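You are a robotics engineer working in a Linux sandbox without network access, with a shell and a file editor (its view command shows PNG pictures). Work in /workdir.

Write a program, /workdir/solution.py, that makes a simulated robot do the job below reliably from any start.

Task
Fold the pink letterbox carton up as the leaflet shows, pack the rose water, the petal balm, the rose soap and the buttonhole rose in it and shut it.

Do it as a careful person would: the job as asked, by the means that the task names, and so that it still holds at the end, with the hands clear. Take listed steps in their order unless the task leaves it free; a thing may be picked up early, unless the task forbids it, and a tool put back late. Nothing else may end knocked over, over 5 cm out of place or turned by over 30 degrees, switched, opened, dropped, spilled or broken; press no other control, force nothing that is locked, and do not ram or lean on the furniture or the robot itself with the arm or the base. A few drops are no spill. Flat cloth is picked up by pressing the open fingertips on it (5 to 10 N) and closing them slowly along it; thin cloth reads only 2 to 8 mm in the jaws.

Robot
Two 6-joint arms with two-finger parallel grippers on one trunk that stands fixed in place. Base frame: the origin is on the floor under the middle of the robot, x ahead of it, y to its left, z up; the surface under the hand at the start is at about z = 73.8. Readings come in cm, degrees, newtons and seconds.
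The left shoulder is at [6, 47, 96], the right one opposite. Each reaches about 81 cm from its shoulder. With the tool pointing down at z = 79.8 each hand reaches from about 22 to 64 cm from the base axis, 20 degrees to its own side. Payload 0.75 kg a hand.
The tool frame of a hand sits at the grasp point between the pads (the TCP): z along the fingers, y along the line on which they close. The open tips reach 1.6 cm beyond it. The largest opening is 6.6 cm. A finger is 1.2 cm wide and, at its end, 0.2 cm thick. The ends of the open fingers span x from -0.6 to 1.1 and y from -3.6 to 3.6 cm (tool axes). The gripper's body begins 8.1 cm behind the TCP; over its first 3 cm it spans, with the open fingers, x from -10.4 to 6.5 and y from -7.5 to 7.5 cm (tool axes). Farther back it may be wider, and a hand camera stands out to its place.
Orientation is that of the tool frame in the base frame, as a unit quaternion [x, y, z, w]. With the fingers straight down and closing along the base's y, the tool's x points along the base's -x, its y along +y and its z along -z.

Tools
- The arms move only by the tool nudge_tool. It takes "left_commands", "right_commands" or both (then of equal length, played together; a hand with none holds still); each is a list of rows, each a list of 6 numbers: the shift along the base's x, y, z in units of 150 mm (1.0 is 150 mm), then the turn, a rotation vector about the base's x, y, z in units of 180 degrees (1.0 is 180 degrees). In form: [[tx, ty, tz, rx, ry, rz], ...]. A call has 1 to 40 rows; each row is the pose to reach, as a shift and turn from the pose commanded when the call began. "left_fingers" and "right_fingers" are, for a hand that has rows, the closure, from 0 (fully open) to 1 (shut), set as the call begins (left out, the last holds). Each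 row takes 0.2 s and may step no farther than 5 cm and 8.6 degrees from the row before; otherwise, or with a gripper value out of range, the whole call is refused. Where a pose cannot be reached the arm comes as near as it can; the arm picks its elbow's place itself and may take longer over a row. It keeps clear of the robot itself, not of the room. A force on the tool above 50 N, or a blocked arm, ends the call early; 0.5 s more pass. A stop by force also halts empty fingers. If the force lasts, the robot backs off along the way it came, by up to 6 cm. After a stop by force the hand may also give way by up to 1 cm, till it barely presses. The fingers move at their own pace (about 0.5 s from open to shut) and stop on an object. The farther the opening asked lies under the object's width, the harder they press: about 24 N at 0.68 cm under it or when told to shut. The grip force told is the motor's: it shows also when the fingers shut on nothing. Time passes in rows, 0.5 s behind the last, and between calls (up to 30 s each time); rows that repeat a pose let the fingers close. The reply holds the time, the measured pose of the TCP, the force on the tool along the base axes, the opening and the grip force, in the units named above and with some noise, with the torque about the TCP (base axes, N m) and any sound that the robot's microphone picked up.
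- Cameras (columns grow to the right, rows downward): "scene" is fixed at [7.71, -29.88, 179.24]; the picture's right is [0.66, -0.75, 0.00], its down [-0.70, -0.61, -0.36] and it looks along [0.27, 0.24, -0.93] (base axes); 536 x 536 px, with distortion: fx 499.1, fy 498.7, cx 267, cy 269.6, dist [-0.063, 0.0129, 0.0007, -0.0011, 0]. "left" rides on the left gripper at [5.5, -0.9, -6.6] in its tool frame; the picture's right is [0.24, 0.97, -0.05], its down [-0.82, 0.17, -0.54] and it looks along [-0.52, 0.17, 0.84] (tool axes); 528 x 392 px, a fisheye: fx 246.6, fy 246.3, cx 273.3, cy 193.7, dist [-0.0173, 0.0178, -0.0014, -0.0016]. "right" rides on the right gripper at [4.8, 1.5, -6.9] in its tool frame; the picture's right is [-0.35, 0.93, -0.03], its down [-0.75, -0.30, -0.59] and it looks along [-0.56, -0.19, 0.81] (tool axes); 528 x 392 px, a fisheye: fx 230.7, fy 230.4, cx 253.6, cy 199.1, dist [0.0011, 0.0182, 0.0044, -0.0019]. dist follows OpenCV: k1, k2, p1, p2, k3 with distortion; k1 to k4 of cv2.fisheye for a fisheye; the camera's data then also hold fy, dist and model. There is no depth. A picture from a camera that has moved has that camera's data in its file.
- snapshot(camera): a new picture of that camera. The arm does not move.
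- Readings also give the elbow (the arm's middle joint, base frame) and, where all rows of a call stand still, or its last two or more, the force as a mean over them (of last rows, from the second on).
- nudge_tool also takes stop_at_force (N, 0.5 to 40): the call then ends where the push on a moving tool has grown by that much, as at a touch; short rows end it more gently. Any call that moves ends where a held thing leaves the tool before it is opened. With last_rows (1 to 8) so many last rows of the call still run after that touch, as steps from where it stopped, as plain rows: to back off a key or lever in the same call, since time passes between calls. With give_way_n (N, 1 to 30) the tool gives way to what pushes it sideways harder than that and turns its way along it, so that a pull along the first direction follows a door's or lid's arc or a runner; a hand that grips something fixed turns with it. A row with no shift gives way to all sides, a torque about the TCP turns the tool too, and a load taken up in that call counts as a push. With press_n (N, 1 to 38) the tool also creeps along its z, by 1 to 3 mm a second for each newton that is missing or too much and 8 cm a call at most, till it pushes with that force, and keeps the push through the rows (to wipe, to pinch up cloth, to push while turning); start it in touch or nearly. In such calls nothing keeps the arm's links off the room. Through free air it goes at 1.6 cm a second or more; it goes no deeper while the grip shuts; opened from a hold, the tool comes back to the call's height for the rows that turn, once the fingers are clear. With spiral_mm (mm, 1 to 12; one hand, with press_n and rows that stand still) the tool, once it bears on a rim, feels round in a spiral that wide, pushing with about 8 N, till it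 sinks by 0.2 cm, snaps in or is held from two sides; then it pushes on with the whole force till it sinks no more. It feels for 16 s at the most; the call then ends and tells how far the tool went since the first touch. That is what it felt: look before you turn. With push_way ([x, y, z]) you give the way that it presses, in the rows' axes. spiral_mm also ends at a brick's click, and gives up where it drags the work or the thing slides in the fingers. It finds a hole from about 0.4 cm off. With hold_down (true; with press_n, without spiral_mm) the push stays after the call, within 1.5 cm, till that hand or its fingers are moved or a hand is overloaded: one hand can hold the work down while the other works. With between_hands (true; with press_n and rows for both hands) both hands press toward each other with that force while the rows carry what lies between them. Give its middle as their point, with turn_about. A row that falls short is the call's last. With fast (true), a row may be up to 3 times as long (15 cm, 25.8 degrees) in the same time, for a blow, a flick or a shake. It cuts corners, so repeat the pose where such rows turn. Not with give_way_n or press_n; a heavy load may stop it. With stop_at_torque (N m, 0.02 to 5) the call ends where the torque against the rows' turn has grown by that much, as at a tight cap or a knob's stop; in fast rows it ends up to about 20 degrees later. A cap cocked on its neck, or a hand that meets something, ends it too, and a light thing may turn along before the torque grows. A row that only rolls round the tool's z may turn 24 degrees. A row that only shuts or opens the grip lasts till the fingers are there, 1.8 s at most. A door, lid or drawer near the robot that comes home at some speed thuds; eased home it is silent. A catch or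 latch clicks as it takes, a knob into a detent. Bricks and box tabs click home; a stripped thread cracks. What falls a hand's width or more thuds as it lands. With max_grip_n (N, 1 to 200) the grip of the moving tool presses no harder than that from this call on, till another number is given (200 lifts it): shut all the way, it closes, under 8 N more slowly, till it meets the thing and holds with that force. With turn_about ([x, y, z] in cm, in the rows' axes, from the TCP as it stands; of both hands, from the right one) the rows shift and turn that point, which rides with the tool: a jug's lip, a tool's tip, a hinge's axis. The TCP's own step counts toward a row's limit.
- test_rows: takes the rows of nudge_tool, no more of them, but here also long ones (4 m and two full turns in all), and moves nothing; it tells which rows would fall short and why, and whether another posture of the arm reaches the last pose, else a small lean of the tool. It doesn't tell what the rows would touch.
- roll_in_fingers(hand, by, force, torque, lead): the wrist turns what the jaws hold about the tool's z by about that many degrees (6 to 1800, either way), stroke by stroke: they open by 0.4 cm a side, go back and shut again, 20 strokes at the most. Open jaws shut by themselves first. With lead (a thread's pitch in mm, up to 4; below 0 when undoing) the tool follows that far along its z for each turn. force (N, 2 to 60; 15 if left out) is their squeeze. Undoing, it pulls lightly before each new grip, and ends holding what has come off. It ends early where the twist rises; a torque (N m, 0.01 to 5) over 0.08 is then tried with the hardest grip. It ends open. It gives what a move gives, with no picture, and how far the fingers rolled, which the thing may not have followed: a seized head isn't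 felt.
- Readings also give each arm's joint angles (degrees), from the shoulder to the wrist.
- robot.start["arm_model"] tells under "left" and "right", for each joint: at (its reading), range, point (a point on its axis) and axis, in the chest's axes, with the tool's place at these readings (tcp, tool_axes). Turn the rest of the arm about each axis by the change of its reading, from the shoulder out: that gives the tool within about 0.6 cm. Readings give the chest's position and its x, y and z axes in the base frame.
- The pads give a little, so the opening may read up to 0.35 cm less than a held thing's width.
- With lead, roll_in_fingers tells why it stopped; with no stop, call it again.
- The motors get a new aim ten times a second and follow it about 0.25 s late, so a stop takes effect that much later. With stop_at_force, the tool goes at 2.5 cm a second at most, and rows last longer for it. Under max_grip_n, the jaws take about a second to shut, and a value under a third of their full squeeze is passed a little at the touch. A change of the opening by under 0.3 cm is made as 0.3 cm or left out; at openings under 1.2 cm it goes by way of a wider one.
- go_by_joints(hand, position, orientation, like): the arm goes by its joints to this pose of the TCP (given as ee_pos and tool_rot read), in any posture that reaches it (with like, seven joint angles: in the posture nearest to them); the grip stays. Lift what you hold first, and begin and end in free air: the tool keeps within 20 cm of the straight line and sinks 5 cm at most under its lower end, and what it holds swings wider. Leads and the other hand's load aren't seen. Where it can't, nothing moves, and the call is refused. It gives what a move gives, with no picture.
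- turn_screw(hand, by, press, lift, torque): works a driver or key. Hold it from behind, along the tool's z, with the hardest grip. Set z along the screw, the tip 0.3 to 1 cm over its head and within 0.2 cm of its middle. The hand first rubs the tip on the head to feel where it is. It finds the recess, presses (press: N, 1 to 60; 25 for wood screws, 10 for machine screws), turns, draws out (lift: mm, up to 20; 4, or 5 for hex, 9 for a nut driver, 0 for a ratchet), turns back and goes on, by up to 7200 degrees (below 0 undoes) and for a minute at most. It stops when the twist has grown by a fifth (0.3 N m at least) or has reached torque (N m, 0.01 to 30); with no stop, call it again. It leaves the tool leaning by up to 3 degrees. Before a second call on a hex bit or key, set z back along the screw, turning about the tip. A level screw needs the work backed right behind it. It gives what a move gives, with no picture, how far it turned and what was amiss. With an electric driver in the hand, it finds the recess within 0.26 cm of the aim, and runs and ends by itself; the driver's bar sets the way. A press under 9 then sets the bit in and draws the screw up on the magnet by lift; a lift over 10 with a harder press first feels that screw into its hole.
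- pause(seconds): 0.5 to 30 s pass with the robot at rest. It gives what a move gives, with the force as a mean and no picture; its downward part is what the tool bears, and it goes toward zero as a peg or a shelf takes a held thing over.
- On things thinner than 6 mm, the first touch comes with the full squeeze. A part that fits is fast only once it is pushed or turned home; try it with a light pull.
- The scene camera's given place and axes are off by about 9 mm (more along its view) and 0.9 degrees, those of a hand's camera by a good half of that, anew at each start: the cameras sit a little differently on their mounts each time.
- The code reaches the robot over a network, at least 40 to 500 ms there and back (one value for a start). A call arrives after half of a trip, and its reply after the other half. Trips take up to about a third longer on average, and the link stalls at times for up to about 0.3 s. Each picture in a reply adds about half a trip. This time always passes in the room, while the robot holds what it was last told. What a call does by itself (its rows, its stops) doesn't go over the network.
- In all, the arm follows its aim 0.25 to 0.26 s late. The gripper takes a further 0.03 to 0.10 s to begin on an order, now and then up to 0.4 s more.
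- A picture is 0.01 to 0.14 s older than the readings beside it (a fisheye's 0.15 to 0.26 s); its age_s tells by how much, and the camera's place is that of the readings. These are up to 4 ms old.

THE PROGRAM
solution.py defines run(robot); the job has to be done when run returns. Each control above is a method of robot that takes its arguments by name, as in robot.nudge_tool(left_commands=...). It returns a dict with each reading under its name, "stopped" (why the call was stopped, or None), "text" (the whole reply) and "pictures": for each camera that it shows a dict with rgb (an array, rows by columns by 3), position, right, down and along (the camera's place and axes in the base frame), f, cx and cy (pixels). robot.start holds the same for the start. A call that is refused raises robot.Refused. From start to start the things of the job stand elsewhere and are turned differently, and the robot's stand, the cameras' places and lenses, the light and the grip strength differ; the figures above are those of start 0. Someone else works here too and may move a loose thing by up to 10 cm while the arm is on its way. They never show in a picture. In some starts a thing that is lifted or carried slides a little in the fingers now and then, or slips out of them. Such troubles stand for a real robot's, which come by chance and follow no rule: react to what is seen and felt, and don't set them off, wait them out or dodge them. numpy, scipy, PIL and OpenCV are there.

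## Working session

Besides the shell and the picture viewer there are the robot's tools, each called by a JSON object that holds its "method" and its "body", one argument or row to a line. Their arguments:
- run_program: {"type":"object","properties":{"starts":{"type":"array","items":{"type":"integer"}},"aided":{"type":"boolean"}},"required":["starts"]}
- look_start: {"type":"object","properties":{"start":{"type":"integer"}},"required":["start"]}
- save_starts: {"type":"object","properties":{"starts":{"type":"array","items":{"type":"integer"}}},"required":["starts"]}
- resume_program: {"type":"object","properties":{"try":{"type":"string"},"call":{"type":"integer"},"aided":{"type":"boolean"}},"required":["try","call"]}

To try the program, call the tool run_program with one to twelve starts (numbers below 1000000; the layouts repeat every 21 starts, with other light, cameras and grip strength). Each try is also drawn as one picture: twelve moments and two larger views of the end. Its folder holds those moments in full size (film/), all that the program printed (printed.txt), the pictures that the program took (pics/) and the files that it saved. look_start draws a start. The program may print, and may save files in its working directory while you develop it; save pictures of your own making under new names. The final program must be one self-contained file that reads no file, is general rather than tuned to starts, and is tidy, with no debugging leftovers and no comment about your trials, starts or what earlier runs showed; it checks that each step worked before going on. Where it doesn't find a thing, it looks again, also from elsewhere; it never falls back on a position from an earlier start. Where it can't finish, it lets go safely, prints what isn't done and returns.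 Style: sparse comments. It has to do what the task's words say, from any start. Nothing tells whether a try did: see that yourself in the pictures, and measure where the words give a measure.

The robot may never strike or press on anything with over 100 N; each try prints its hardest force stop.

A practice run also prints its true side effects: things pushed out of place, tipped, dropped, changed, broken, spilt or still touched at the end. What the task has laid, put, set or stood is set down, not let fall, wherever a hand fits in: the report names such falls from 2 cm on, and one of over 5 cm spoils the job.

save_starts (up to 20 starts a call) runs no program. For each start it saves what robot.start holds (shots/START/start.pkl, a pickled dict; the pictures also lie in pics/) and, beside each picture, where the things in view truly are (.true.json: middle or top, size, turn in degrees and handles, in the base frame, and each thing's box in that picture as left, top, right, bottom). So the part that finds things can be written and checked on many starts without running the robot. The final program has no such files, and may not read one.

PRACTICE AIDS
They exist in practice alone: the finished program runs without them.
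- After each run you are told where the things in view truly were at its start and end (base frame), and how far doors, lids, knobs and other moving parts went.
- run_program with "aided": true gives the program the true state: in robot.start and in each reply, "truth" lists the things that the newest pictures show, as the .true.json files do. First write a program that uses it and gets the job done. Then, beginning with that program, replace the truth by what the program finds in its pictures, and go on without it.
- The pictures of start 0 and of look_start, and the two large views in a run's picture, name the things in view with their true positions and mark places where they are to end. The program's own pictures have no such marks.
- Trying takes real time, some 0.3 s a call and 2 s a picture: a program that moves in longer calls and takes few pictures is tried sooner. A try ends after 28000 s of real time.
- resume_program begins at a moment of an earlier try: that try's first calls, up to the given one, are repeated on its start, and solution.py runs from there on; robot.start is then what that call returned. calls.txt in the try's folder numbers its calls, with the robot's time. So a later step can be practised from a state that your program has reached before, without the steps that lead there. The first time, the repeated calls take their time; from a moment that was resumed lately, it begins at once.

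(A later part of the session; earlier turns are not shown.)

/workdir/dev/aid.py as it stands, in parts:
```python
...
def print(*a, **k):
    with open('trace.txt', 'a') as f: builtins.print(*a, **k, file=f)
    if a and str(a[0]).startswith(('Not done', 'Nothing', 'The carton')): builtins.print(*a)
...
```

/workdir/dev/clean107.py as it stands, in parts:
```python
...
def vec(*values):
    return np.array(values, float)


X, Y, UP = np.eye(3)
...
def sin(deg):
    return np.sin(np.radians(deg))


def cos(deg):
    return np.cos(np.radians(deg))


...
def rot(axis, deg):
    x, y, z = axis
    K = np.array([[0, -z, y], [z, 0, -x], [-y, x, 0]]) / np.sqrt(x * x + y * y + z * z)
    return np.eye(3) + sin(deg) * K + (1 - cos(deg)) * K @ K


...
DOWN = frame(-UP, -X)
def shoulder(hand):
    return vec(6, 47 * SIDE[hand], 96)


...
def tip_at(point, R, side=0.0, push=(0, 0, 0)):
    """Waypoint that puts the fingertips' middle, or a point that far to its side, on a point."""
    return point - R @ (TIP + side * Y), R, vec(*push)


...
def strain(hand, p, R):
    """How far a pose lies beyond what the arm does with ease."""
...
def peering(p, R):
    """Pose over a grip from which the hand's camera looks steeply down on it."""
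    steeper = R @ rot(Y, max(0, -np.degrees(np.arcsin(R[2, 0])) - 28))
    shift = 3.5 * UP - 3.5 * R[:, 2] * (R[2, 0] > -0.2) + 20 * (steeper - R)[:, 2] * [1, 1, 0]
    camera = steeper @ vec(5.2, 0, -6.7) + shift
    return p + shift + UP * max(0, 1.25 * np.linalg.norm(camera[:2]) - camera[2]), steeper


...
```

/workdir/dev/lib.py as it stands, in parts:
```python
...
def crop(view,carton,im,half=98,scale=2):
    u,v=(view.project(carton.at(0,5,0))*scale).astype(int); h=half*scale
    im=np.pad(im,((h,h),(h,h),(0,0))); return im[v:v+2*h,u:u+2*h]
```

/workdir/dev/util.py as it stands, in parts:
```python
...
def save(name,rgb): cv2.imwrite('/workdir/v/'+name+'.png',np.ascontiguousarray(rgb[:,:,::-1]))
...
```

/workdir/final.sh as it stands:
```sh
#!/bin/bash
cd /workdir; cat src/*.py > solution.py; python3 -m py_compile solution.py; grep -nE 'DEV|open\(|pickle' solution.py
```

{"method": "resume_program", "body": {
  "try": "107_start4205",
  "call": 56,
  "aided": true
}}

```text
start 4205: the program ran to its end; ended at 150 s after 2 calls; force stops 0; side effects: gb rose is still touched; picture: runs/108_start4205/film.png
truly, at the start (base frame, cm): pink letterbox carton middle [46.7, 16.4, 75.1], turned -176.0 degrees; rose water middle [43.8, 45.6, 76.3], turned -16.0 degrees; pink letterbox carton inside top [46.7, 16.2, 75.2], turned -176.0 degrees; petal balm middle [42.4, -26.8, 76.2], turned 101.0 degrees; rose soap middle [34.4, 42.5, 76.1], turned -104.0 degrees; buttonhole rose middle [68.0, -11.1, 77.6], turned -90.0 degrees; pink letterbox carton right lid wing middle [36.5, -5.8, 75.1], turned to 0.0 degrees (shut 90.0, open 0.0); pink letterbox carton right back ear middle [34.7, 4.8, 75.1], turned to 0.0 degrees (shut 90.0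, open 0.0); pink letterbox carton lid middle [48.2, -4.7, 75.1], turned to 0.0 degrees (shut 90.0, open 0.0); pink letterbox carton back wall middle [47.4, 5.6, 75.1], turned to -0.0 degrees (shut 90.0, open 0.0); pink letterbox carton right side middle [33.9, 15.5, 75.1], turned to 0.0 degrees (shut 90.0, open 0.0); pink letterbox carton lid flap middle [48.9, -14.5, 75.1], turned to 0.0 degrees (shut 90.0, open 0.0); pink letterbox carton right front ear middle [33.1, 26.2, 75.1], turned to -0.0 degrees (shut 90.0, open 0.0); pink letterbox carton left lid wing middle [59.9, -4.2, 75.1], turned to 0.0 degrees (shut 90.0, open 0.0); pink letterbox carton inner wall middle [45.5, 33.1, 75.1], turned to -0.0 degrees (shut 90.0, open 0.0); pink letterbox carton left back ear middle [60.2, 6.6, 75.1], turned to 0.0 degrees (shut 90.0, open 0.0)
truly, at the end (base frame, cm): pink letterbox carton middle [46.7, 16.4, 75.1], turned -176.0 degrees; rose water middle [43.8, 45.6, 76.3], turned -16.0 degrees; pink letterbox carton inside top [46.7, 16.2, 75.2], turned -176.0 degrees; petal balm middle [42.4, -26.8, 76.2], turned 101.0 degrees; rose soap middle [34.4, 42.5, 76.1], turned -104.0 degrees; buttonhole rose middle [68.5, -12.1, 76.8], turned -100.0 degrees; pink letterbox carton left lid wing middle [59.9, -4.2, 75.1], turned to 0.0 degrees (shut 90.0, open 0.0); pink letterbox carton left back ear middle [60.2, 6.6, 75.1], turned to 0.0 degrees (shut 90.0, open 0.0); pink letterbox carton lid flap middle [48.9, -14.5, 75.1], turned to 0.0 degrees (shut 90.0, open 0.0); pink letterbox carton lid middle [48.2, -4.7, 75.1], turned to 0.0 degrees (shut 90.0, open 0.0); pink letterbox carton back wall middle [47.4, 5.6, 75.1], turned to -0.0 degrees (shut 90.0, open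 0.0); pink letterbox carton left side middle [59.5, 17.3, 75.1], turned to 0.0 degrees (shut 90.0, open 0.0); leaflet middle [82.5, 18.4, 88.2], turned -96.0 degrees; pink letterbox carton right lid wing middle [36.5, -5.8, 75.1], turned to 0.0 degrees (shut 90.0, open 0.0); pink letterbox carton right front ear middle [33.1, 26.2, 75.1], turned to -0.0 degrees (shut 90.0, open 0.0); pink letterbox carton inner wall middle [45.5, 33.1, 75.1], turned to -0.0 degrees (shut 90.0, open 0.0)
truly, parts that move: pink letterbox carton right lid wing turns from 90 (shut) to 0 (open) degrees: 0 at the start, 0 to 0 on the way, 0 at the end; pink letterbox carton right back ear turns from 90 (shut) to 0 (open) degrees: 0 at the start, 0 to 0 on the way, 0 at the end; pink letterbox carton lid turns from 90 (shut) to 0 (open) degrees: 0 at the start, 0 to 0 on the way, 0 at the end; pink letterbox carton back wall turns from 90 (shut) to 0 (open) degrees: -0 at the start, -0 to -0 on the way, -0 at the end; pink letterbox carton right side turns from 90 (shut) to 0 (open) degrees: 0 at the start, 0 to 0 on the way, 0 at the end; pink letterbox carton lid flap turns from 90 (shut) to 0 (open) degrees: 0 at the start, 0 to 0 on the way, 0 at the end; pink letterbox carton right front ear turns from 90 (shut) to 0 (open) degrees: -0 at the start, -0 to -0 on the way, -0 at the end; pink letterbox carton left lid wing turns from 90 (shut) to 0 (open) degrees: 0 at the start, 0 to 0 on the way, 0 at the end
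{'right_ee_pos': [68.66, -10.29, 77.72], 'right_tool_rot': [0.853, 0.312, 0.374, -0.188], 'right_ft_force': [-5.5, -1.5, 4.1], 'right_opening': 0.0, 'right_finger_force': 18.8}
[{'name': 'buttonhole rose', 'centre': [68.5, -12.1, 76.8], 'size': [3.9, 11.4, 4.0], 'yaw': -100.0, 'tilt': 35, 'foot_top_z': [74.0, 79.5]}]
[{'name': 'buttonhole rose', 'centre': [68.5, -12.1, 76.8], 'size': [3.9, 11.4, 4.0], 'yaw': -100.0, 'tilt': 35, 'foot_top_z': [74.0, 79.6]}]
```

```bash
cd /workdir && ls runs/108_start4205/pics runs/108_start4205/film; python3 - <<'E'
from PIL import Image
import glob
f=sorted(glob.glob('runs/108_start4205/pics/*right.png'))[-1]
g=sorted(glob.glob('runs/108_start4205/pics/*scene.png'))[-1]
W=Image.new('RGB',(1056+560,784))
W.paste(Image.open(f).resize((1056,784),Image.LANCZOS),(0,0))
W.paste(Image.open(g).crop((400,240,536,430)).resize((560,784),Image.LANCZOS),(1056,0))
W.save('v/p108.png')
E
```

```text
runs/108_start4205/film:
00_0s.png
01_16s.png
02_24s.png
03_37s.png
04_50s.png
05_59s.png
06_77s.png
07_82s.png
08_94s.png
09_136s.png
10_145s.png
11_150s.png

runs/108_start4205/pics:
074_right.json
074_right.png
075_scene.json
075_scene.png
```

View /workdir/v/p108.png

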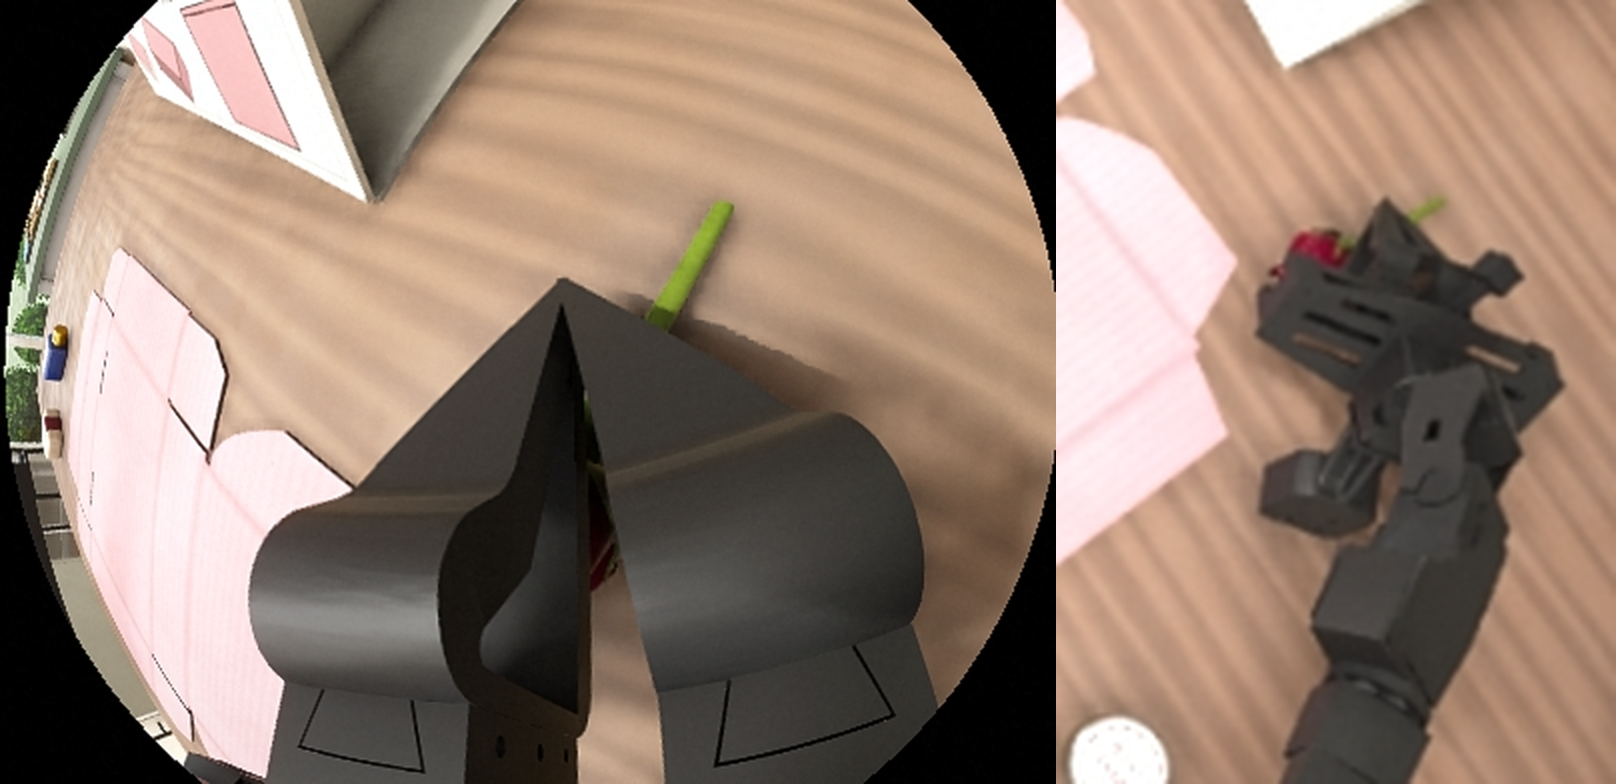

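```bash
cd /workdir && cat solution.py && ls runs | tail -4
```

```text
def run(robot):
    s = robot.start
    print({k: s[k] for k in s if k.startswith('right_') and k.split('_')[1] in ('ee', 'tool', 'ft', 'opening', 'finger')})
    for cam in ('right', 'scene'):
        r = robot.snapshot(camera=cam)
        print([t for t in r.get('truth', []) if 'buttonhole' in str(t)][:1])
107_start4217
107_start4219
107_start4220
108_start4205
```

{"method": "resume_program", "body": {
  "try": "107_start4205",
  "call": 136,
  "aided": true
}}

```text
start 4205: the program ran to its end; ended at 381 s after 2 calls; force stops 0; side effects: gb rose broken; picture: runs/109_start4205/film.png
truly, at the start (base frame, cm): pink letterbox carton middle [46.7, 16.4, 75.1], turned -176.0 degrees; rose water middle [43.8, 45.6, 76.3], turned -16.0 degrees; pink letterbox carton inside top [46.7, 16.2, 75.2], turned -176.0 degrees; petal balm middle [42.4, -26.8, 76.2], turned 101.0 degrees; rose soap middle [34.4, 42.5, 76.1], turned -104.0 degrees; buttonhole rose middle [68.0, -11.1, 77.6], turned -90.0 degrees; pink letterbox carton right lid wing middle [36.5, -5.8, 75.1], turned to 0.0 degrees (shut 90.0, open 0.0); pink letterbox carton right back ear middle [34.7, 4.8, 75.1], turned to 0.0 degrees (shut 90.0, open 0.0); pink letterbox carton lid middle [48.2, -4.7, 75.1], turned to 0.0 degrees (shut 90.0, open 0.0); pink letterbox carton back wall middle [47.4, 5.6, 75.1], turned to -0.0 degrees (shut 90.0, open 0.0); pink letterbox carton right side middle [33.9, 15.5, 75.1], turned to 0.0 degrees (shut 90.0, open 0.0); pink letterbox carton lid flap middle [48.9, -14.5, 75.1], turned to 0.0 degrees (shut 90.0, open 0.0); pink letterbox carton right front ear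 middle [33.1, 26.2, 75.1], turned to -0.0 degrees (shut 90.0, open 0.0); pink letterbox carton left lid wing middle [59.9, -4.2, 75.1], turned to 0.0 degrees (shut 90.0, open 0.0); pink letterbox carton inner wall middle [45.5, 33.1, 75.1], turned to -0.0 degrees (shut 90.0, open 0.0); pink letterbox carton left back ear middle [60.2, 6.6, 75.1], turned to 0.0 degrees (shut 90.0, open 0.0)
truly, at the end (base frame, cm): pink letterbox carton middle [46.7, 16.4, 75.1], turned -176.0 degrees; rose water middle [43.8, 45.6, 76.3], turned -16.0 degrees; pink letterbox carton inside top [46.7, 16.2, 75.2], turned -176.0 degrees; petal balm middle [56.3, -32.4, 76.2], turned 81.0 degrees; rose soap middle [34.4, 42.5, 76.1], turned -104.0 degrees; buttonhole rose middle [66.4, -16.3, 77.3], turned -85.0 degrees; pink letterbox carton right front ear middle [33.1, 26.2, 75.1], turned to -0.0 degrees (shut 90.0, open 0.0); pink letterbox carton inner wall middle [45.5, 33.1, 75.1], turned to -0.0 degrees (shut 90.0, open 0.0); pink letterbox carton wall top middle [45.7, 30.2, 75.1], turned to -0.0 degrees (shut 90.0, open 0.0); pink letterbox carton front wall middle [45.9, 27.2, 75.1], turned to -0.0 degrees (shut 90.0, open 0.0); pink letterbox carton right side middle [33.9, 15.5, 75.1], turned to 0.0 degrees (shut 90.0, open 0.0); pink letterbox carton left front ear middle [58.7, 28.1, 75.1], turned to -0.0 degrees (shut 90.0, open 0.0)
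truly, parts that move: pink letterbox carton right lid wing turns from 90 (shut) to 0 (open) degrees: 0 at the start, 0 to 0 on the way, 0 at the end; pink letterbox carton right back ear turns from 90 (shut) to 0 (open) degrees: 0 at the start, 0 to 0 on the way, 0 at the end; pink letterbox carton lid turns from 90 (shut) to 0 (open) degrees: 0 at the start, 0 to 0 on the way, 0 at the end; pink letterbox carton back wall turns from 90 (shut) to 0 (open) degrees: -0 at the start, -0 to -0 on the way, -0 at the end; pink letterbox carton right side turns from 90 (shut) to 0 (open) degrees: 0 at the start, 0 to 0 on the way, 0 at the end; pink letterbox carton lid flap turns from 90 (shut) to 0 (open) degrees: 0 at the start, 0 to 0 on the way, 0 at the end; pink letterbox carton right front ear turns from 90 (shut) to 0 (open) degrees: -0 at the start, -0 to -0 on the way, -0 at the end; pink letterbox carton left lid wing turns from 90 (shut) to 0 (open) degrees: 0 at the start, 0 to 0 on the way, 0 at the end
{'right_ee_pos': [30.16, -45.64, 106.71], 'right_tool_rot': [-0.019, 0.999, -0.028, 0.025], 'right_ft_force': [7.1, 1.9, 3.6], 'right_opening': 6.59, 'right_finger_force': 0.0}
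[{'name': 'buttonhole rose', 'centre': [66.4, -16.3, 77.3], 'size': [3.9, 11.4, 4.0], 'yaw': -85.0, 'tilt': 48, 'foot_top_z': [73.2, 81.4]}]
[{'name': 'buttonhole rose', 'centre': [66.4, -16.3, 77.3], 'size': [3.9, 11.4, 4.0], 'yaw': -85.0, 'tilt': 48, 'foot_top_z': [73.2, 81.4]}]
```

{"method": "resume_program", "body": {
  "try": "107_start4205",
  "call": 107,
  "aided": true
}}

```text
start 4205: the program ran to its end; ended at 297 s after 2 calls; force stops 0; side effects: gb rose broken; gb rose is still touched; picture: runs/110_start4205/film.png
truly, at the start (base frame, cm): pink letterbox carton middle [46.7, 16.4, 75.1], turned -176.0 degrees; rose water middle [43.8, 45.6, 76.3], turned -16.0 degrees; pink letterbox carton inside top [46.7, 16.2, 75.2], turned -176.0 degrees; petal balm middle [42.4, -26.8, 76.2], turned 101.0 degrees; rose soap middle [34.4, 42.5, 76.1], turned -104.0 degrees; buttonhole rose middle [68.0, -11.1, 77.6], turned -90.0 degrees; pink letterbox carton right lid wing middle [36.5, -5.8, 75.1], turned to 0.0 degrees (shut 90.0, open 0.0); pink letterbox carton right back ear middle [34.7, 4.8, 75.1], turned to 0.0 degrees (shut 90.0, open 0.0); pink letterbox carton lid middle [48.2, -4.7, 75.1], turned to 0.0 degrees (shut 90.0, open 0.0); pink letterbox carton back wall middle [47.4, 5.6, 75.1], turned to -0.0 degrees (shut 90.0, open 0.0); pink letterbox carton right side middle [33.9, 15.5, 75.1], turned to 0.0 degrees (shut 90.0, open 0.0); pink letterbox carton lid flap middle [48.9, -14.5, 75.1], turned to 0.0 degrees (shut 90.0, open 0.0); pink letterbox carton right front ear middle [33.1, 26.2, 75.1], turned to -0.0 degrees (shut 90.0, open 0.0); pink letterbox carton left lid wing middle [59.9, -4.2,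 75.1], turned to 0.0 degrees (shut 90.0, open 0.0); pink letterbox carton inner wall middle [45.5, 33.1, 75.1], turned to -0.0 degrees (shut 90.0, open 0.0); pink letterbox carton left back ear middle [60.2, 6.6, 75.1], turned to 0.0 degrees (shut 90.0, open 0.0)
truly, at the end (base frame, cm): pink letterbox carton middle [46.7, 16.4, 75.1], turned -176.0 degrees; rose water middle [43.8, 45.6, 76.3], turned -16.0 degrees; pink letterbox carton inside top [46.7, 16.2, 75.2], turned -176.0 degrees; petal balm middle [56.3, -32.4, 76.2], turned 81.0 degrees; rose soap middle [34.4, 42.5, 76.1], turned -104.0 degrees; buttonhole rose middle [67.4, -13.7, 76.6], turned -119.0 degrees; pink letterbox carton left lid wing middle [59.9, -4.2, 75.1], turned to 0.0 degrees (shut 90.0, open 0.0); pink letterbox carton lid flap middle [48.9, -14.5, 75.1], turned to 0.0 degrees (shut 90.0, open 0.0); pink letterbox carton left back ear middle [60.2, 6.6, 75.1], turned to 0.0 degrees (shut 90.0, open 0.0); pink letterbox carton lid middle [48.2, -4.7, 75.1], turned to 0.0 degrees (shut 90.0, open 0.0); pink letterbox carton back wall middle [47.4, 5.6, 75.1], turned to -0.0 degrees (shut 90.0, open 0.0); pink letterbox carton left side middle [59.5, 17.3, 75.1], turned to 0.0 degrees (shut 90.0, open 0.0); pink letterbox carton right lid wing middle [36.5, -5.8, 75.1], turned to 0.0 degrees (shut 90.0, open 0.0); leaflet middle [82.5, 18.4, 88.2], turned -96.0 degrees; pink letterbox carton right front ear middle [33.1, 26.2, 75.1], turned to -0.0 degrees (shut 90.0, open 0.0); pink letterbox carton inner wall middle [45.5, 33.1, 75.1], turned to -0.0 degrees (shut 90.0, open 0.0)
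truly, parts that move: pink letterbox carton right lid wing turns from 90 (shut) to 0 (open) degrees: 0 at the start, 0 to 0 on the way, 0 at the end; pink letterbox carton right back ear turns from 90 (shut) to 0 (open) degrees: 0 at the start, 0 to 0 on the way, 0 at the end; pink letterbox carton lid turns from 90 (shut) to 0 (open) degrees: 0 at the start, 0 to 0 on the way, 0 at the end; pink letterbox carton back wall turns from 90 (shut) to 0 (open) degrees: -0 at the start, -0 to -0 on the way, -0 at the end; pink letterbox carton right side turns from 90 (shut) to 0 (open) degrees: 0 at the start, 0 to 0 on the way, 0 at the end; pink letterbox carton lid flap turns from 90 (shut) to 0 (open) degrees: 0 at the start, 0 to 0 on the way, 0 at the end; pink letterbox carton right front ear turns from 90 (shut) to 0 (open) degrees: -0 at the start, -0 to -0 on the way, -0 at the end; pink letterbox carton left lid wing turns from 90 (shut) to 0 (open) degrees: 0 at the start, 0 to 0 on the way, 0 at the end
{'right_ee_pos': [68.05, -11.97, 78.46], 'right_tool_rot': [0.841, 0.297, 0.446, 0.083], 'right_ft_force': [-1.0, -0.4, 4.5], 'right_opening': 0.0, 'right_finger_force': 11.9}
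[{'name': 'buttonhole rose', 'centre': [67.4, -13.7, 76.6], 'size': [3.9, 11.4, 4.0], 'yaw': -118.0, 'tilt': 59, 'foot_top_z': [73.8, 79.4]}]
[{'name': 'buttonhole rose', 'centre': [67.4, -13.7, 76.6], 'size': [3.9, 11.4, 4.0], 'yaw': -119.0, 'tilt': 59, 'foot_top_z': [73.8, 79.3]}]
```

```bash
cd /workdir && ./final.sh; python3 - <<'E'
from PIL import Image
import glob
f=sorted(glob.glob('runs/110_start4205/pics/*right.png'))[-1]
g=sorted(glob.glob('runs/110_start4205/pics/*scene.png'))[-1]
W=Image.new('RGB',(1056+560,784))
W.paste(Image.open(f).resize((1056,784),Image.LANCZOS),(0,0))
W.paste(Image.open(g).crop((400,240,536,430)).resize((560,784),Image.LANCZOS),(1056,0))
W.resize((1212,588)).save('v/p110.png')
from scipy.spatial.transform import Rotation
import numpy as np
np.set_printoptions(precision=2,suppress=True)
for q in ([0.853, 0.312, 0.374, -0.188],[0.841, 0.297, 0.446, 0.083]):
    print(Rotation.from_quat(q).as_matrix())
E
sed -n 26,158p solution.py; cat dev/aid.py | head -120
```

```text
[[ 0.53  0.67  0.52]
 [ 0.39 -0.73  0.55]
 [ 0.76 -0.09 -0.65]]
[[ 0.43  0.42  0.8 ]
 [ 0.57 -0.81  0.13]
 [ 0.7   0.4  -0.59]]
# ---------------------------------------------------------------- geometry

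def vec(*values):
    return np.array(values, float)


X, Y, UP = np.eye(3)


def unit(v):
    v = np.asarray(v, float)
    return v / np.linalg.norm(v)


def sin(deg):
    return np.sin(np.radians(deg))


def cos(deg):
    return np.cos(np.radians(deg))


def wrap(deg):
    return (deg + 180) % 360 - 180


def heading(v):
    return np.degrees(np.arctan2(v[1], v[0]))


def rot(axis, deg):
    x, y, z = axis
    K = np.array([[0, -z, y], [z, 0, -x], [-y, x, 0]]) / np.sqrt(x * x + y * y + z * z)
    return np.eye(3) + sin(deg) * K + (1 - cos(deg)) * K @ K


def turn(rotvec):
    return Rotation.from_rotvec(rotvec, degrees=True).as_matrix()


def turn_of(R):
    return Rotation.from_matrix(R).as_rotvec(degrees=True)


def frame(z, x):
    z = unit(z)
    x = unit(x - z * (x @ z))
    return np.column_stack([x, np.cross(z, x), z])


def lean(way, deg):
    """Direction that points down, tipped by deg toward a level way."""
    return unit([way[0], way[1], 0]) * sin(deg) - UP * cos(deg)


def between(a, b, t):
    return a[0] + (b[0] - a[0]) * t, turn(turn_of(b[1] @ a[1].T) * t) @ a[1]


DOWN = frame(-UP, -X)


def shoulder(hand):
    return vec(6, 47 * SIDE[hand], 96)


def stretch(hand, p, R):
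    return np.linalg.norm(p - 19.97 * R[:, 2] - shoulder(hand))


def joints(hand, p, R):
    w = p - 19.97 * R[:, 2] - shoulder(hand)
    a, b, d = 30.585, 30.0, np.clip(np.linalg.norm(w), 1, 60.58)
    crank = np.arctan2(5.955, 30)
    waist = heading(w)
    lift = np.degrees(np.arctan2(np.hypot(w[0], w[1]), w[2]) - np.arccos((a * a + d * d - b * b) / (2 * a * d)) - crank)
    bend = np.degrees(np.pi - np.arccos((a * a + b * b - d * d) / (2 * a * b)) + crank)
    M = (rot(UP, waist) @ rot(Y, lift + bend)).T @ R
    return vec(waist, lift, bend, heading(M[:, 2]), np.degrees(np.arccos(np.clip(M[2, 2], -1, 1))), heading([-M[2, 0], M[2, 1]]))


def arm_chain(hand, q):
    """Elbow, wrist, TCP and tool axes at the joint angles q."""
    upper = rot(UP, q[0]) @ rot(Y, q[1])
    fore = upper @ rot(Y, q[2])
    R = fore @ rot(UP, q[3]) @ rot(Y, q[4]) @ rot(UP, q[5])
    elbow = shoulder(hand) + upper @ vec(5.955, 0, 30)
    wrist = elbow + 30 * fore[:, 2]
    return elbow, wrist, wrist + 19.97 * R[:, 2], R


# ---------------------------------------------------------------- cameras

class View:
    """A picture together with its camera."""

    def __init__(self, picture):
        self.rgb = np.asarray(picture['rgb'], np.float32)
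        self.p = vec(*picture['position'])
        self.R = Rotation.from_matrix(np.column_stack([picture[k] for k in ('right', 'down', 'along')])).as_matrix()
        self.f = vec(picture['f'], picture.get('fy', picture['f']))
        self.c = vec(picture['cx'], picture['cy'])
        self.fisheye = picture.get('model') == 'fisheye'
        self.dist = np.r_[picture.get('dist', []), np.zeros(5)]

    def moved(self, shift, rotvec, about):
        other = View.__new__(View)
        other.__dict__.update(self.__dict__)
        R = turn(rotvec)
        other.p, other.R = R @ (self.p - about) + about + shift, R @ self.R
        return other

    def _lens(self, c):
        d = self.dist
        if self.fisheye:
            r = np.hypot(c[..., 0], c[..., 1]) + 1e-9
            t = np.minimum(np.arctan2(r, c[..., 2]), 1.6)
            return c[..., :2] * (t * (1 + t ** 2 * (d[0] + t ** 2 * (d[1] + t ** 2 * (d[2] + t ** 2 * d[3])))) / r)[..., None]
        depth = np.maximum(c[..., 2], 1e-3)
        a, b = c[..., 0] / depth, c[..., 1] / depth
        r2 = np.minimum(a * a + b * b, 2.0)
        k = 1 + r2 * (d[0] + r2 * (d[1] + r2 * d[4]))
        return np.stack([a * k + 2 * d[2] * a * b + d[3] * (r2 + 2 * a * a), b * k + d[2] * (r2 + 2 * b * b) + 2 * d[3] * a * b], -1)

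    def project(self, points):
        return self._lens((points - self.p) @ self.R) * self.f + self.c


def sample(image, pixels, outside=0, nearest=False):
    uv = np.asarray(pixels, np.float32)
    return cv2.remap(image, uv[..., 0], uv[..., 1], cv2.INTER_NEAREST if nearest else cv2.INTER_LINEAR, borderValue=outside)


DEV['lenient'] = True
import builtins
def print(*a, **k):
    with open('trace.txt', 'a') as f: builtins.print(*a, **k, file=f)
    if a and str(a[0]).startswith(('Not done', 'Nothing', 'The carton')): builtins.print(*a)
def _packview(v): return dict(v.__dict__, rgb=v.rgb.astype(np.uint8))
def _cs(c): return (c.origin, c.yaw, c.angles)
def _fresh(): return [TN[k] for k, t in DEV['T'].items() if k in TN and t['n'] > DEV['n'] - 3]
def _keep(kind, views, **kw):
    pickle.dump(dict(kind=kind, n=DEV['n'], views=[_packview(v) for v in views], what=DEV.get('what'), arms={h: (a.pose, a.opening, a.q) for h, a in DEV_JOB[0].rig.arms.items()}, **kw), open('looks.pkl', 'ab'))
DEV_JOB = [None]
def true_gift(name, table):
    t = DEV['T'][name]; p = vec(*t['centre']) + DEV['ref'][0]; p[2] = table
    a = t['yaw'] - 90 * (name == ROSE); hint = DEV_JOB[0].gifts.get(name, (0, 0))[1]
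    return p, a + 180 * (name == ROSE and cos(a - hint) < 0)
def _aided(): return 'carton' in DEV['T']
_look = Job.look
def _devlook(self, *outcomes, moved=2):
    prior = self.carton; t0 = time.process_time(); _look(self, *outcomes, moved=moved); dt = time.process_time() - t0
    c = self.carton; t = true_carton(prior) if _aided() else None; expected = outcomes[0] if outcomes else {}
    _keep('track', self.views, prior=_cs(prior), expected=expected, outcomes=outcomes, moved=moved, trust=[1] + [0.4 if h.holds else 1 for h in self.hands.values()], truth=t and _cs(t), fresh=_fresh(), found=_cs(c))
    err = ''
    if t:
        d = t.local(c.origin)[:2]
        err = ' ERR' + (f' {d.round(2)} {wrap(c.yaw - t.yaw):.1f}' if np.linalg.norm(d) > .3 or abs(wrap(c.yaw - t.yaw)) > 1.3 else '') + ''.join(f' {n}={c.angles[n]:.0f}/{t.angles[n]:.0f}' for n in _fresh() if n not in ('top', 'inner') and abs(c.angles[n] - t.angles[n]) > (6 if n in expected else 99))
    if outcomes or moved > 2 or len(err) > 4:
        print(f"{DEV['last']['time_s']:.0f}s {DEV.get('what', '')[:14]}", tr(*expected) if t else f"[{DEV['n']}] {c.origin[:2].round(1)} y{c.yaw:.0f} " + ' '.join(f'{n}={c.angles[n]:.0f}' for n in expected), f'a{Sight(self.views[0]).agreement(c):.2f}', err * (len(err) > 4))
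Job.look = _devlook
_find_gifts = find_gifts
def find_gifts(views, table, *a, **k):
    t = {n: true_gift(n, table) for n in GIFTS if n in DEV['T']} if _aided() else None
    g = _find_gifts(views, table, *a, **k); job = DEV_JOB[0]
    if k.get('lenience') == 0.25:
        print('  inside', {n[-4:]: job.carton.local(v[0])[:2].round(1).tolist() for n, v in g.items()})
    elif a:
        p = (a[0][0] + a[0][1]) / 2; name = min(job.gifts, key=lambda n: np.linalg.norm(job.gifts[n][0][:2] - p))
        _keep('close', views, name=name, prior=p, truth=t and t[name], found=g, carton=_cs(job.carton))
        print(f"  [{DEV['n']}] {name[-5:]}", *([f"at {g[name][0][:2].round(1)} {g[name][1]:.0f}", f'err {(g[name][0] - t[name][0])[:2].round(1)}' if t else ''] if name in g else ['NOT SEEN']))
    else:
        _keep('gifts', views if len(views) < 3 else [], truth=t, found=g)
        for n in GIFTS:
            if n in job.packed: continue
            if n not in g or t and n in t and np.linalg.norm((g[n][0] - t[n][0])[:2]) > 2: print('  GIFT ERR', DEV['n'], n, g.get(n), t and t.get(n))
    return g
_init = Job.__init__
def _devinit(self, *a):
    _init(self, *a); DEV_JOB[0] = self
    if _aided(): true_carton(self.carton)
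    if 'calfit' in DEV: print('cal', len(DEV['calfit'][1]), np.sort(DEV['calfit'][1])[-3:].round(1), DEV.get('ref'))
    save_state('cal')
Job.__init__ = _devinit
def save_state(name):
    job = DEV_JOB[0]; DEV.pop('cal', None); out, globals()['print'] = print, lambda *a, **k: None
    job.rig.scene.rgb = None
    checkpoint(f"{DEV['n']}", job.rig, job.carton, {k: v for k, v in job.__dict__.items() if k not in ('rig', 'carton', 'hands', 'fore', 'rear', 'views')}, {h: x.holds for h, x in job.hands.items()})
    globals()['print'] = out
def load_state(robot, run, call):
    d, (rig, carton, rest, holds) = unpack(pickle.load(open(f'/workdir/runs/{run}/ck_{call}.pkl', 'rb')))
    DEV.update(d); rig.robot = robot
    if robot is not None: _note(robot.start)
    job = Job.__new__(Job); _init(job, rig, carton); job.__dict__.update(rest); DEV_JOB[0] = job
    for h, x in holds.items(): job.hands[h].holds = x
    return job
_insist, _until = Job.insist, Job.until
def _devinsist(self, what, *a, **k):
    DEV['what'] = what; _insist(self, what, *a, **k); save_state(what); DEV['what'] = ''
def _devuntil(self, what, *a, **k):
    DEV['what'] = what; _until(self, what, *a, **k); save_state(what); DEV['what'] = ''
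Job.insist, Job.until = _devinsist, _devuntil
full_run = run
def resume(robot):
    """Find the checkpoint that belongs to the resumed moment."""
    for f in sorted(glob.glob('/workdir/runs/*/ck_*.pkl'), reverse=True):
        last = pickle.load(open(f, 'rb'))[0].get('last', {})
        if abs(last.get('time_s', -99) - robot.start['time_s']) < 8 and all(np.linalg.norm(vec(*last[k]) - robot.start[k]) < 0.15 for k in ('left_ee_pos', 'right_ee_pos')):
            print('resumed', f)
            return load_state(robot, f.split('/')[3], f.split('ck_')[1][:-4])
    raise SystemExit('no checkpoint')
def skip(job, *whats):
    inner = Job.insist
    Job.insist = lambda self, what, *a, **k: None if what in whats else inner(self, what, *a, **k)
```

View /workdir/v/p110.png

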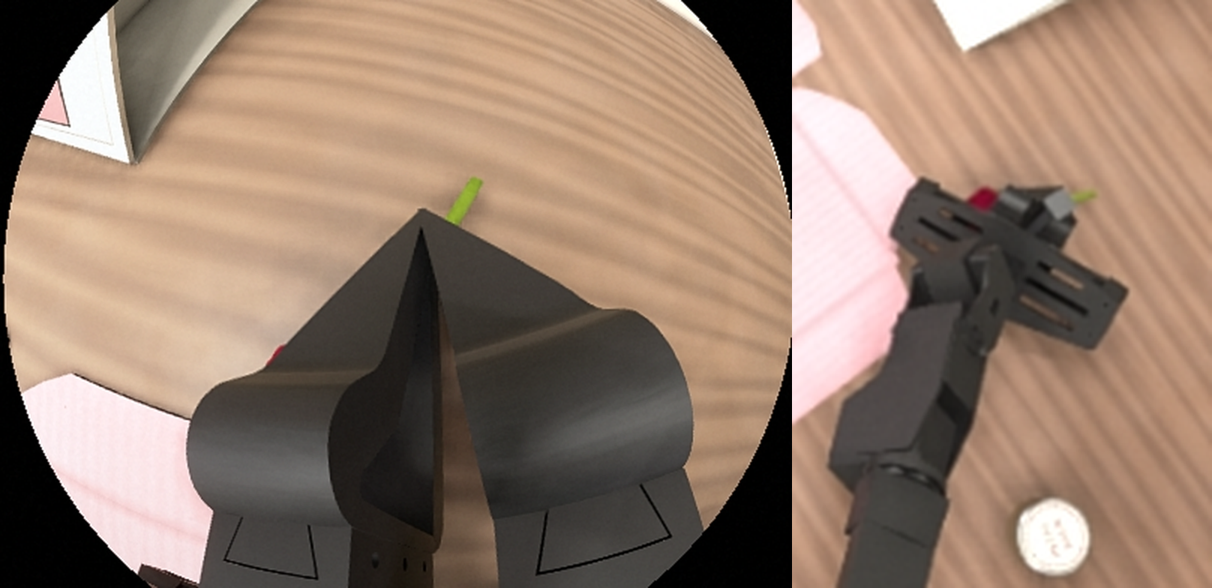

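```bash
cd /workdir && export OMP_NUM_THREADS=1 OPENBLAS_NUM_THREADS=1 && python3 - <<'E'
import json,glob,numpy as np
rows=[]
for s in range(67):
    got=None;tab=None
    for f in glob.glob(f'shots/{s}/pics/*.true.json'):
        t=json.load(open(f)); t=t if isinstance(t,list) else t.get('things',t)
        for x in t:
            if x['name']=='buttonhole rose': got=x
            if x['name']=='pink letterbox carton': tab=x['centre'][2]
    if got and tab:
        c=np.array(got['centre']); sh=min(((6,47),(6,-47)),key=lambda q:np.hypot(*(c[:2]-q)))
        d=c[:2]-sh; az=np.degrees(np.arctan2(d[1],d[0]))
        rows.append((s%21,s,c[:2],round(c[2]-tab,1),round(np.hypot(*d)),round((got['yaw']+90-az+180)%360-180)))
for L in range(21):
    print(L,' | '.join(f"{r[2][0]:.0f},{r[2][1]:.0f} h{r[3]} d{r[4]} a{r[5]}" for r in rows if r[0]==L))
E
cat dev/exp.py | tail -20; cat n.sh
```

```text
0 46,-42 h2.6 d41 a-48 | 46,-42 h2.6 d41 a-48 | 46,-42 h2.6 d41 a-48 | 46,-42 h2.6 d41 a-48
1 60,-16 h2.1 d62 a22 | 60,-16 h2.1 d62 a22 | 60,-16 h2.1 d62 a22 | 60,-16 h2.1 d62 a22
2 43,-36 h2.4 d39 a-55 | 43,-36 h2.4 d39 a-55 | 43,-36 h2.4 d39 a-55 | 43,-36 h2.4 d39 a-55
3 48,-56 h2.5 d43 a-7 | 48,-56 h2.5 d43 a-7 | 48,-56 h2.5 d43 a-7 | 48,-56 h2.5 d43 a-7
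4 51,-31 h2.4 d48 a-12 | 51,-31 h2.4 d48 a-12 | 51,-31 h2.4 d48 a-12
5 68,-11 h2.5 d72 a-30 | 68,-11 h2.5 d72 a-30 | 68,-11 h2.5 d72 a-30
6 41,-51 h2.4 d35 a6 | 41,-51 h2.4 d35 a6 | 41,-51 h2.4 d35 a6
7 55,-52 h2.4 d49 a28 | 55,-52 h2.4 d49 a28 | 55,-52 h2.4 d49 a28
8 42,-49 h2.4 d36 a-32 | 42,-49 h2.4 d36 a-32 | 42,-49 h2.4 d36 a-32
9 58,-36 h2.6 d54 a-20 | 58,-36 h2.6 d54 a-20 | 58,-36 h2.6 d54 a-20
10 51,-41 h2.7 d45 a8 | 51,-41 h2.7 d45 a8 | 51,-41 h2.7 d45 a8
11 56,-36 h1.5 d51 a-177 | 56,-36 h1.5 d51 a-177 | 56,-36 h1.5 d51 a-177
12 54,-24 h2.0 d53 a-30 | 54,-24 h2.0 d53 a-30 | 54,-24 h2.0 d53 a-30
13 58,-31 h2.7 d54 a-44 | 58,-31 h2.7 d54 a-44 | 58,-31 h2.7 d54 a-44
14 39,-37 h1.9 d35 a151 | 39,-37 h1.9 d35 a151 | 39,-37 h1.9 d35 a151
15 48,-45 h2.8 d42 a-13 | 48,-45 h2.8 d42 a-13 | 48,-45 h2.8 d42 a-13
16 55,-30 h2.8 d52 a8 | 55,-30 h2.8 d52 a8 | 55,-30 h2.8 d52 a8
17 55,-31 h2.7 d51 a8 | 55,-31 h2.7 d51 a8 | 55,-31 h2.7 d51 a7
18 54,-44 h2.0 d48 a10 | 54,-44 h2.0 d48 a10 | 54,-44 h2.0 d48 a10
19 49,-33 h2.6 d45 a5 | 49,-33 h2.6 d45 a5 | 49,-33 h2.6 d45 a5
20 57,-36 h1.7 d53 a155 | 57,-36 h1.7 d53 a155 | 57,-36 h1.7 d53 a155
run = full_run
_ff = fold_front
def fold_front(job):
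    _ff(job); raise Failed('dev stop')
#!/bin/bash
# notable lines of a run
for d in /workdir/runs/$1*; do echo "== $(basename $d) $(grep -oE '^[0-9]+s [a-z ]+' $d/trace.txt | cut -d' ' -f2,4 | uniq -c | awk '$1>2 || ($1==2 && $2!~/fold|bend|crease|lock/) {printf "%sx%s ",$1,$2}')"; python3 - $d/trace.txt "${2:-150}" <<'P'
import sys,re,collections
L=[l.rstrip() for l in open(sys.argv[1])]; w=int(sys.argv[2]); prev=None; seen=set()
for i,l in enumerate(L):
    if l.startswith('CHECKPOINT'): continue
    step=re.match(r'\d+s ',l); nxt=L[i+1] if i+1<len(L) else ''
    if l.startswith(('  level','  side','cal ')) or 'click' in l: continue
    if l.startswith('  GIFT ERR'):
        k=re.sub(r'[-\d. ]+','',l)[:30]
        if k in seen: continue
        seen.add(k); l=l.replace('array','').replace('  ',' ')
    if step and not re.search(r'ERR \[|tilt',l) and not re.match(r'[a-z]',L[i-1]): continue
    m=re.match(r'  \[\d+\].*err \[(.*)\]',l)
    if m and max(abs(float(x)) for x in m[1].split())<0.6: continue
    print(l[:w])
P
done
```

```bash
cd /workdir && export OMP_NUM_THREADS=1 OPENBLAS_NUM_THREADS=1 && cmp solution.py dev/clean107.py && cat dev/ed.py && cat > dev/rosefeas.py <<'E'
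import sys; sys.path.insert(0, '/workdir')
from solution import *
def grip2(lying, R, extra):
    middle, along = lying[0], vec(cos(lying[1]), sin(lying[1]), 0); s = R[:, 2] @ along
    return tip_at(middle + (0.4 + 1.6 * abs(s) + extra * max(0, s) ** 3) * along + (1.9 + 0.6 * abs(R[2, 1])) * UP + 1.1 * R[:, 2], R)[:2]
for d in (62, 66, 69, 72):
    out = []
    for a in (0, 15, 30, 45, 60, 90, 120, 180):
        middle = shoulder('right') * [1, 1, 0] + d * vec(cos(30), sin(30), 0) + 75 * UP
        best = (1e9,)
        for pitch in range(-48, 49, 4):
            for roll in range(-50, 51, 10):
                for flip in (0, 180):
                    R = rot(UP, 30 - a + flip) @ rot(X, roll) @ rot(Y, pitch) @ DOWN
                    p = grip2((middle, 30 - a), R, 2)[0]
                    st = max(strain('right', *pose) for pose in ((p, R), (p + 5 * UP, R), peering(p, R)))
                    best = min(best, (round(100 * st + abs(pitch) + 1.5 * abs(roll)), pitch, roll))
        out.append(f'a{a}:{best}')
    print(d, *out)
E
python3 dev/rosefeas.py
```

```text
import os; os.chdir('/workdir')
def rep(f,a,b):
    s=open(f).read(); assert s.count(a)==1,(f,a,s.count(a)); open(f,'w').write(s.replace(a,b))
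def between(f,a,b,new):
    s=open(f).read(); i=s.index(a); j=s.index(b,i); open(f,'w').write(s[:i]+new+s[j:])
62 a0:(20, -20, 0) a15:(16, 16, 0) a30:(20, -20, 0) a45:(24, 24, 0) a60:(27, 12, -10) a90:(30, 0, -20) a120:(23, 8, 10) a180:(16, -16, 0)
66 a0:(32, -32, 0) a15:(32, 32, 0) a30:(36, 36, 0) a45:(47, 32, -10) a60:(49, -4, 30) a90:(45, 0, -30) a120:(45, 0, -30) a180:(24, -24, 0)
69 a0:(63, 48, -10) a15:(44, 44, 0) a30:(59, 44, -10) a45:(69, 24, -30) a60:(64, 4, -40) a90:(60, 0, -40) a120:(61, -16, -30) a180:(36, -36, 0)
72 a0:(280, 48, -20) a15:(162, 48, -40) a30:(126, -40, 50) a45:(105, -24, 50) a60:(87, 12, -50) a90:(83, -8, -50) a120:(80, 20, 40) a180:(44, -44, 0)
```

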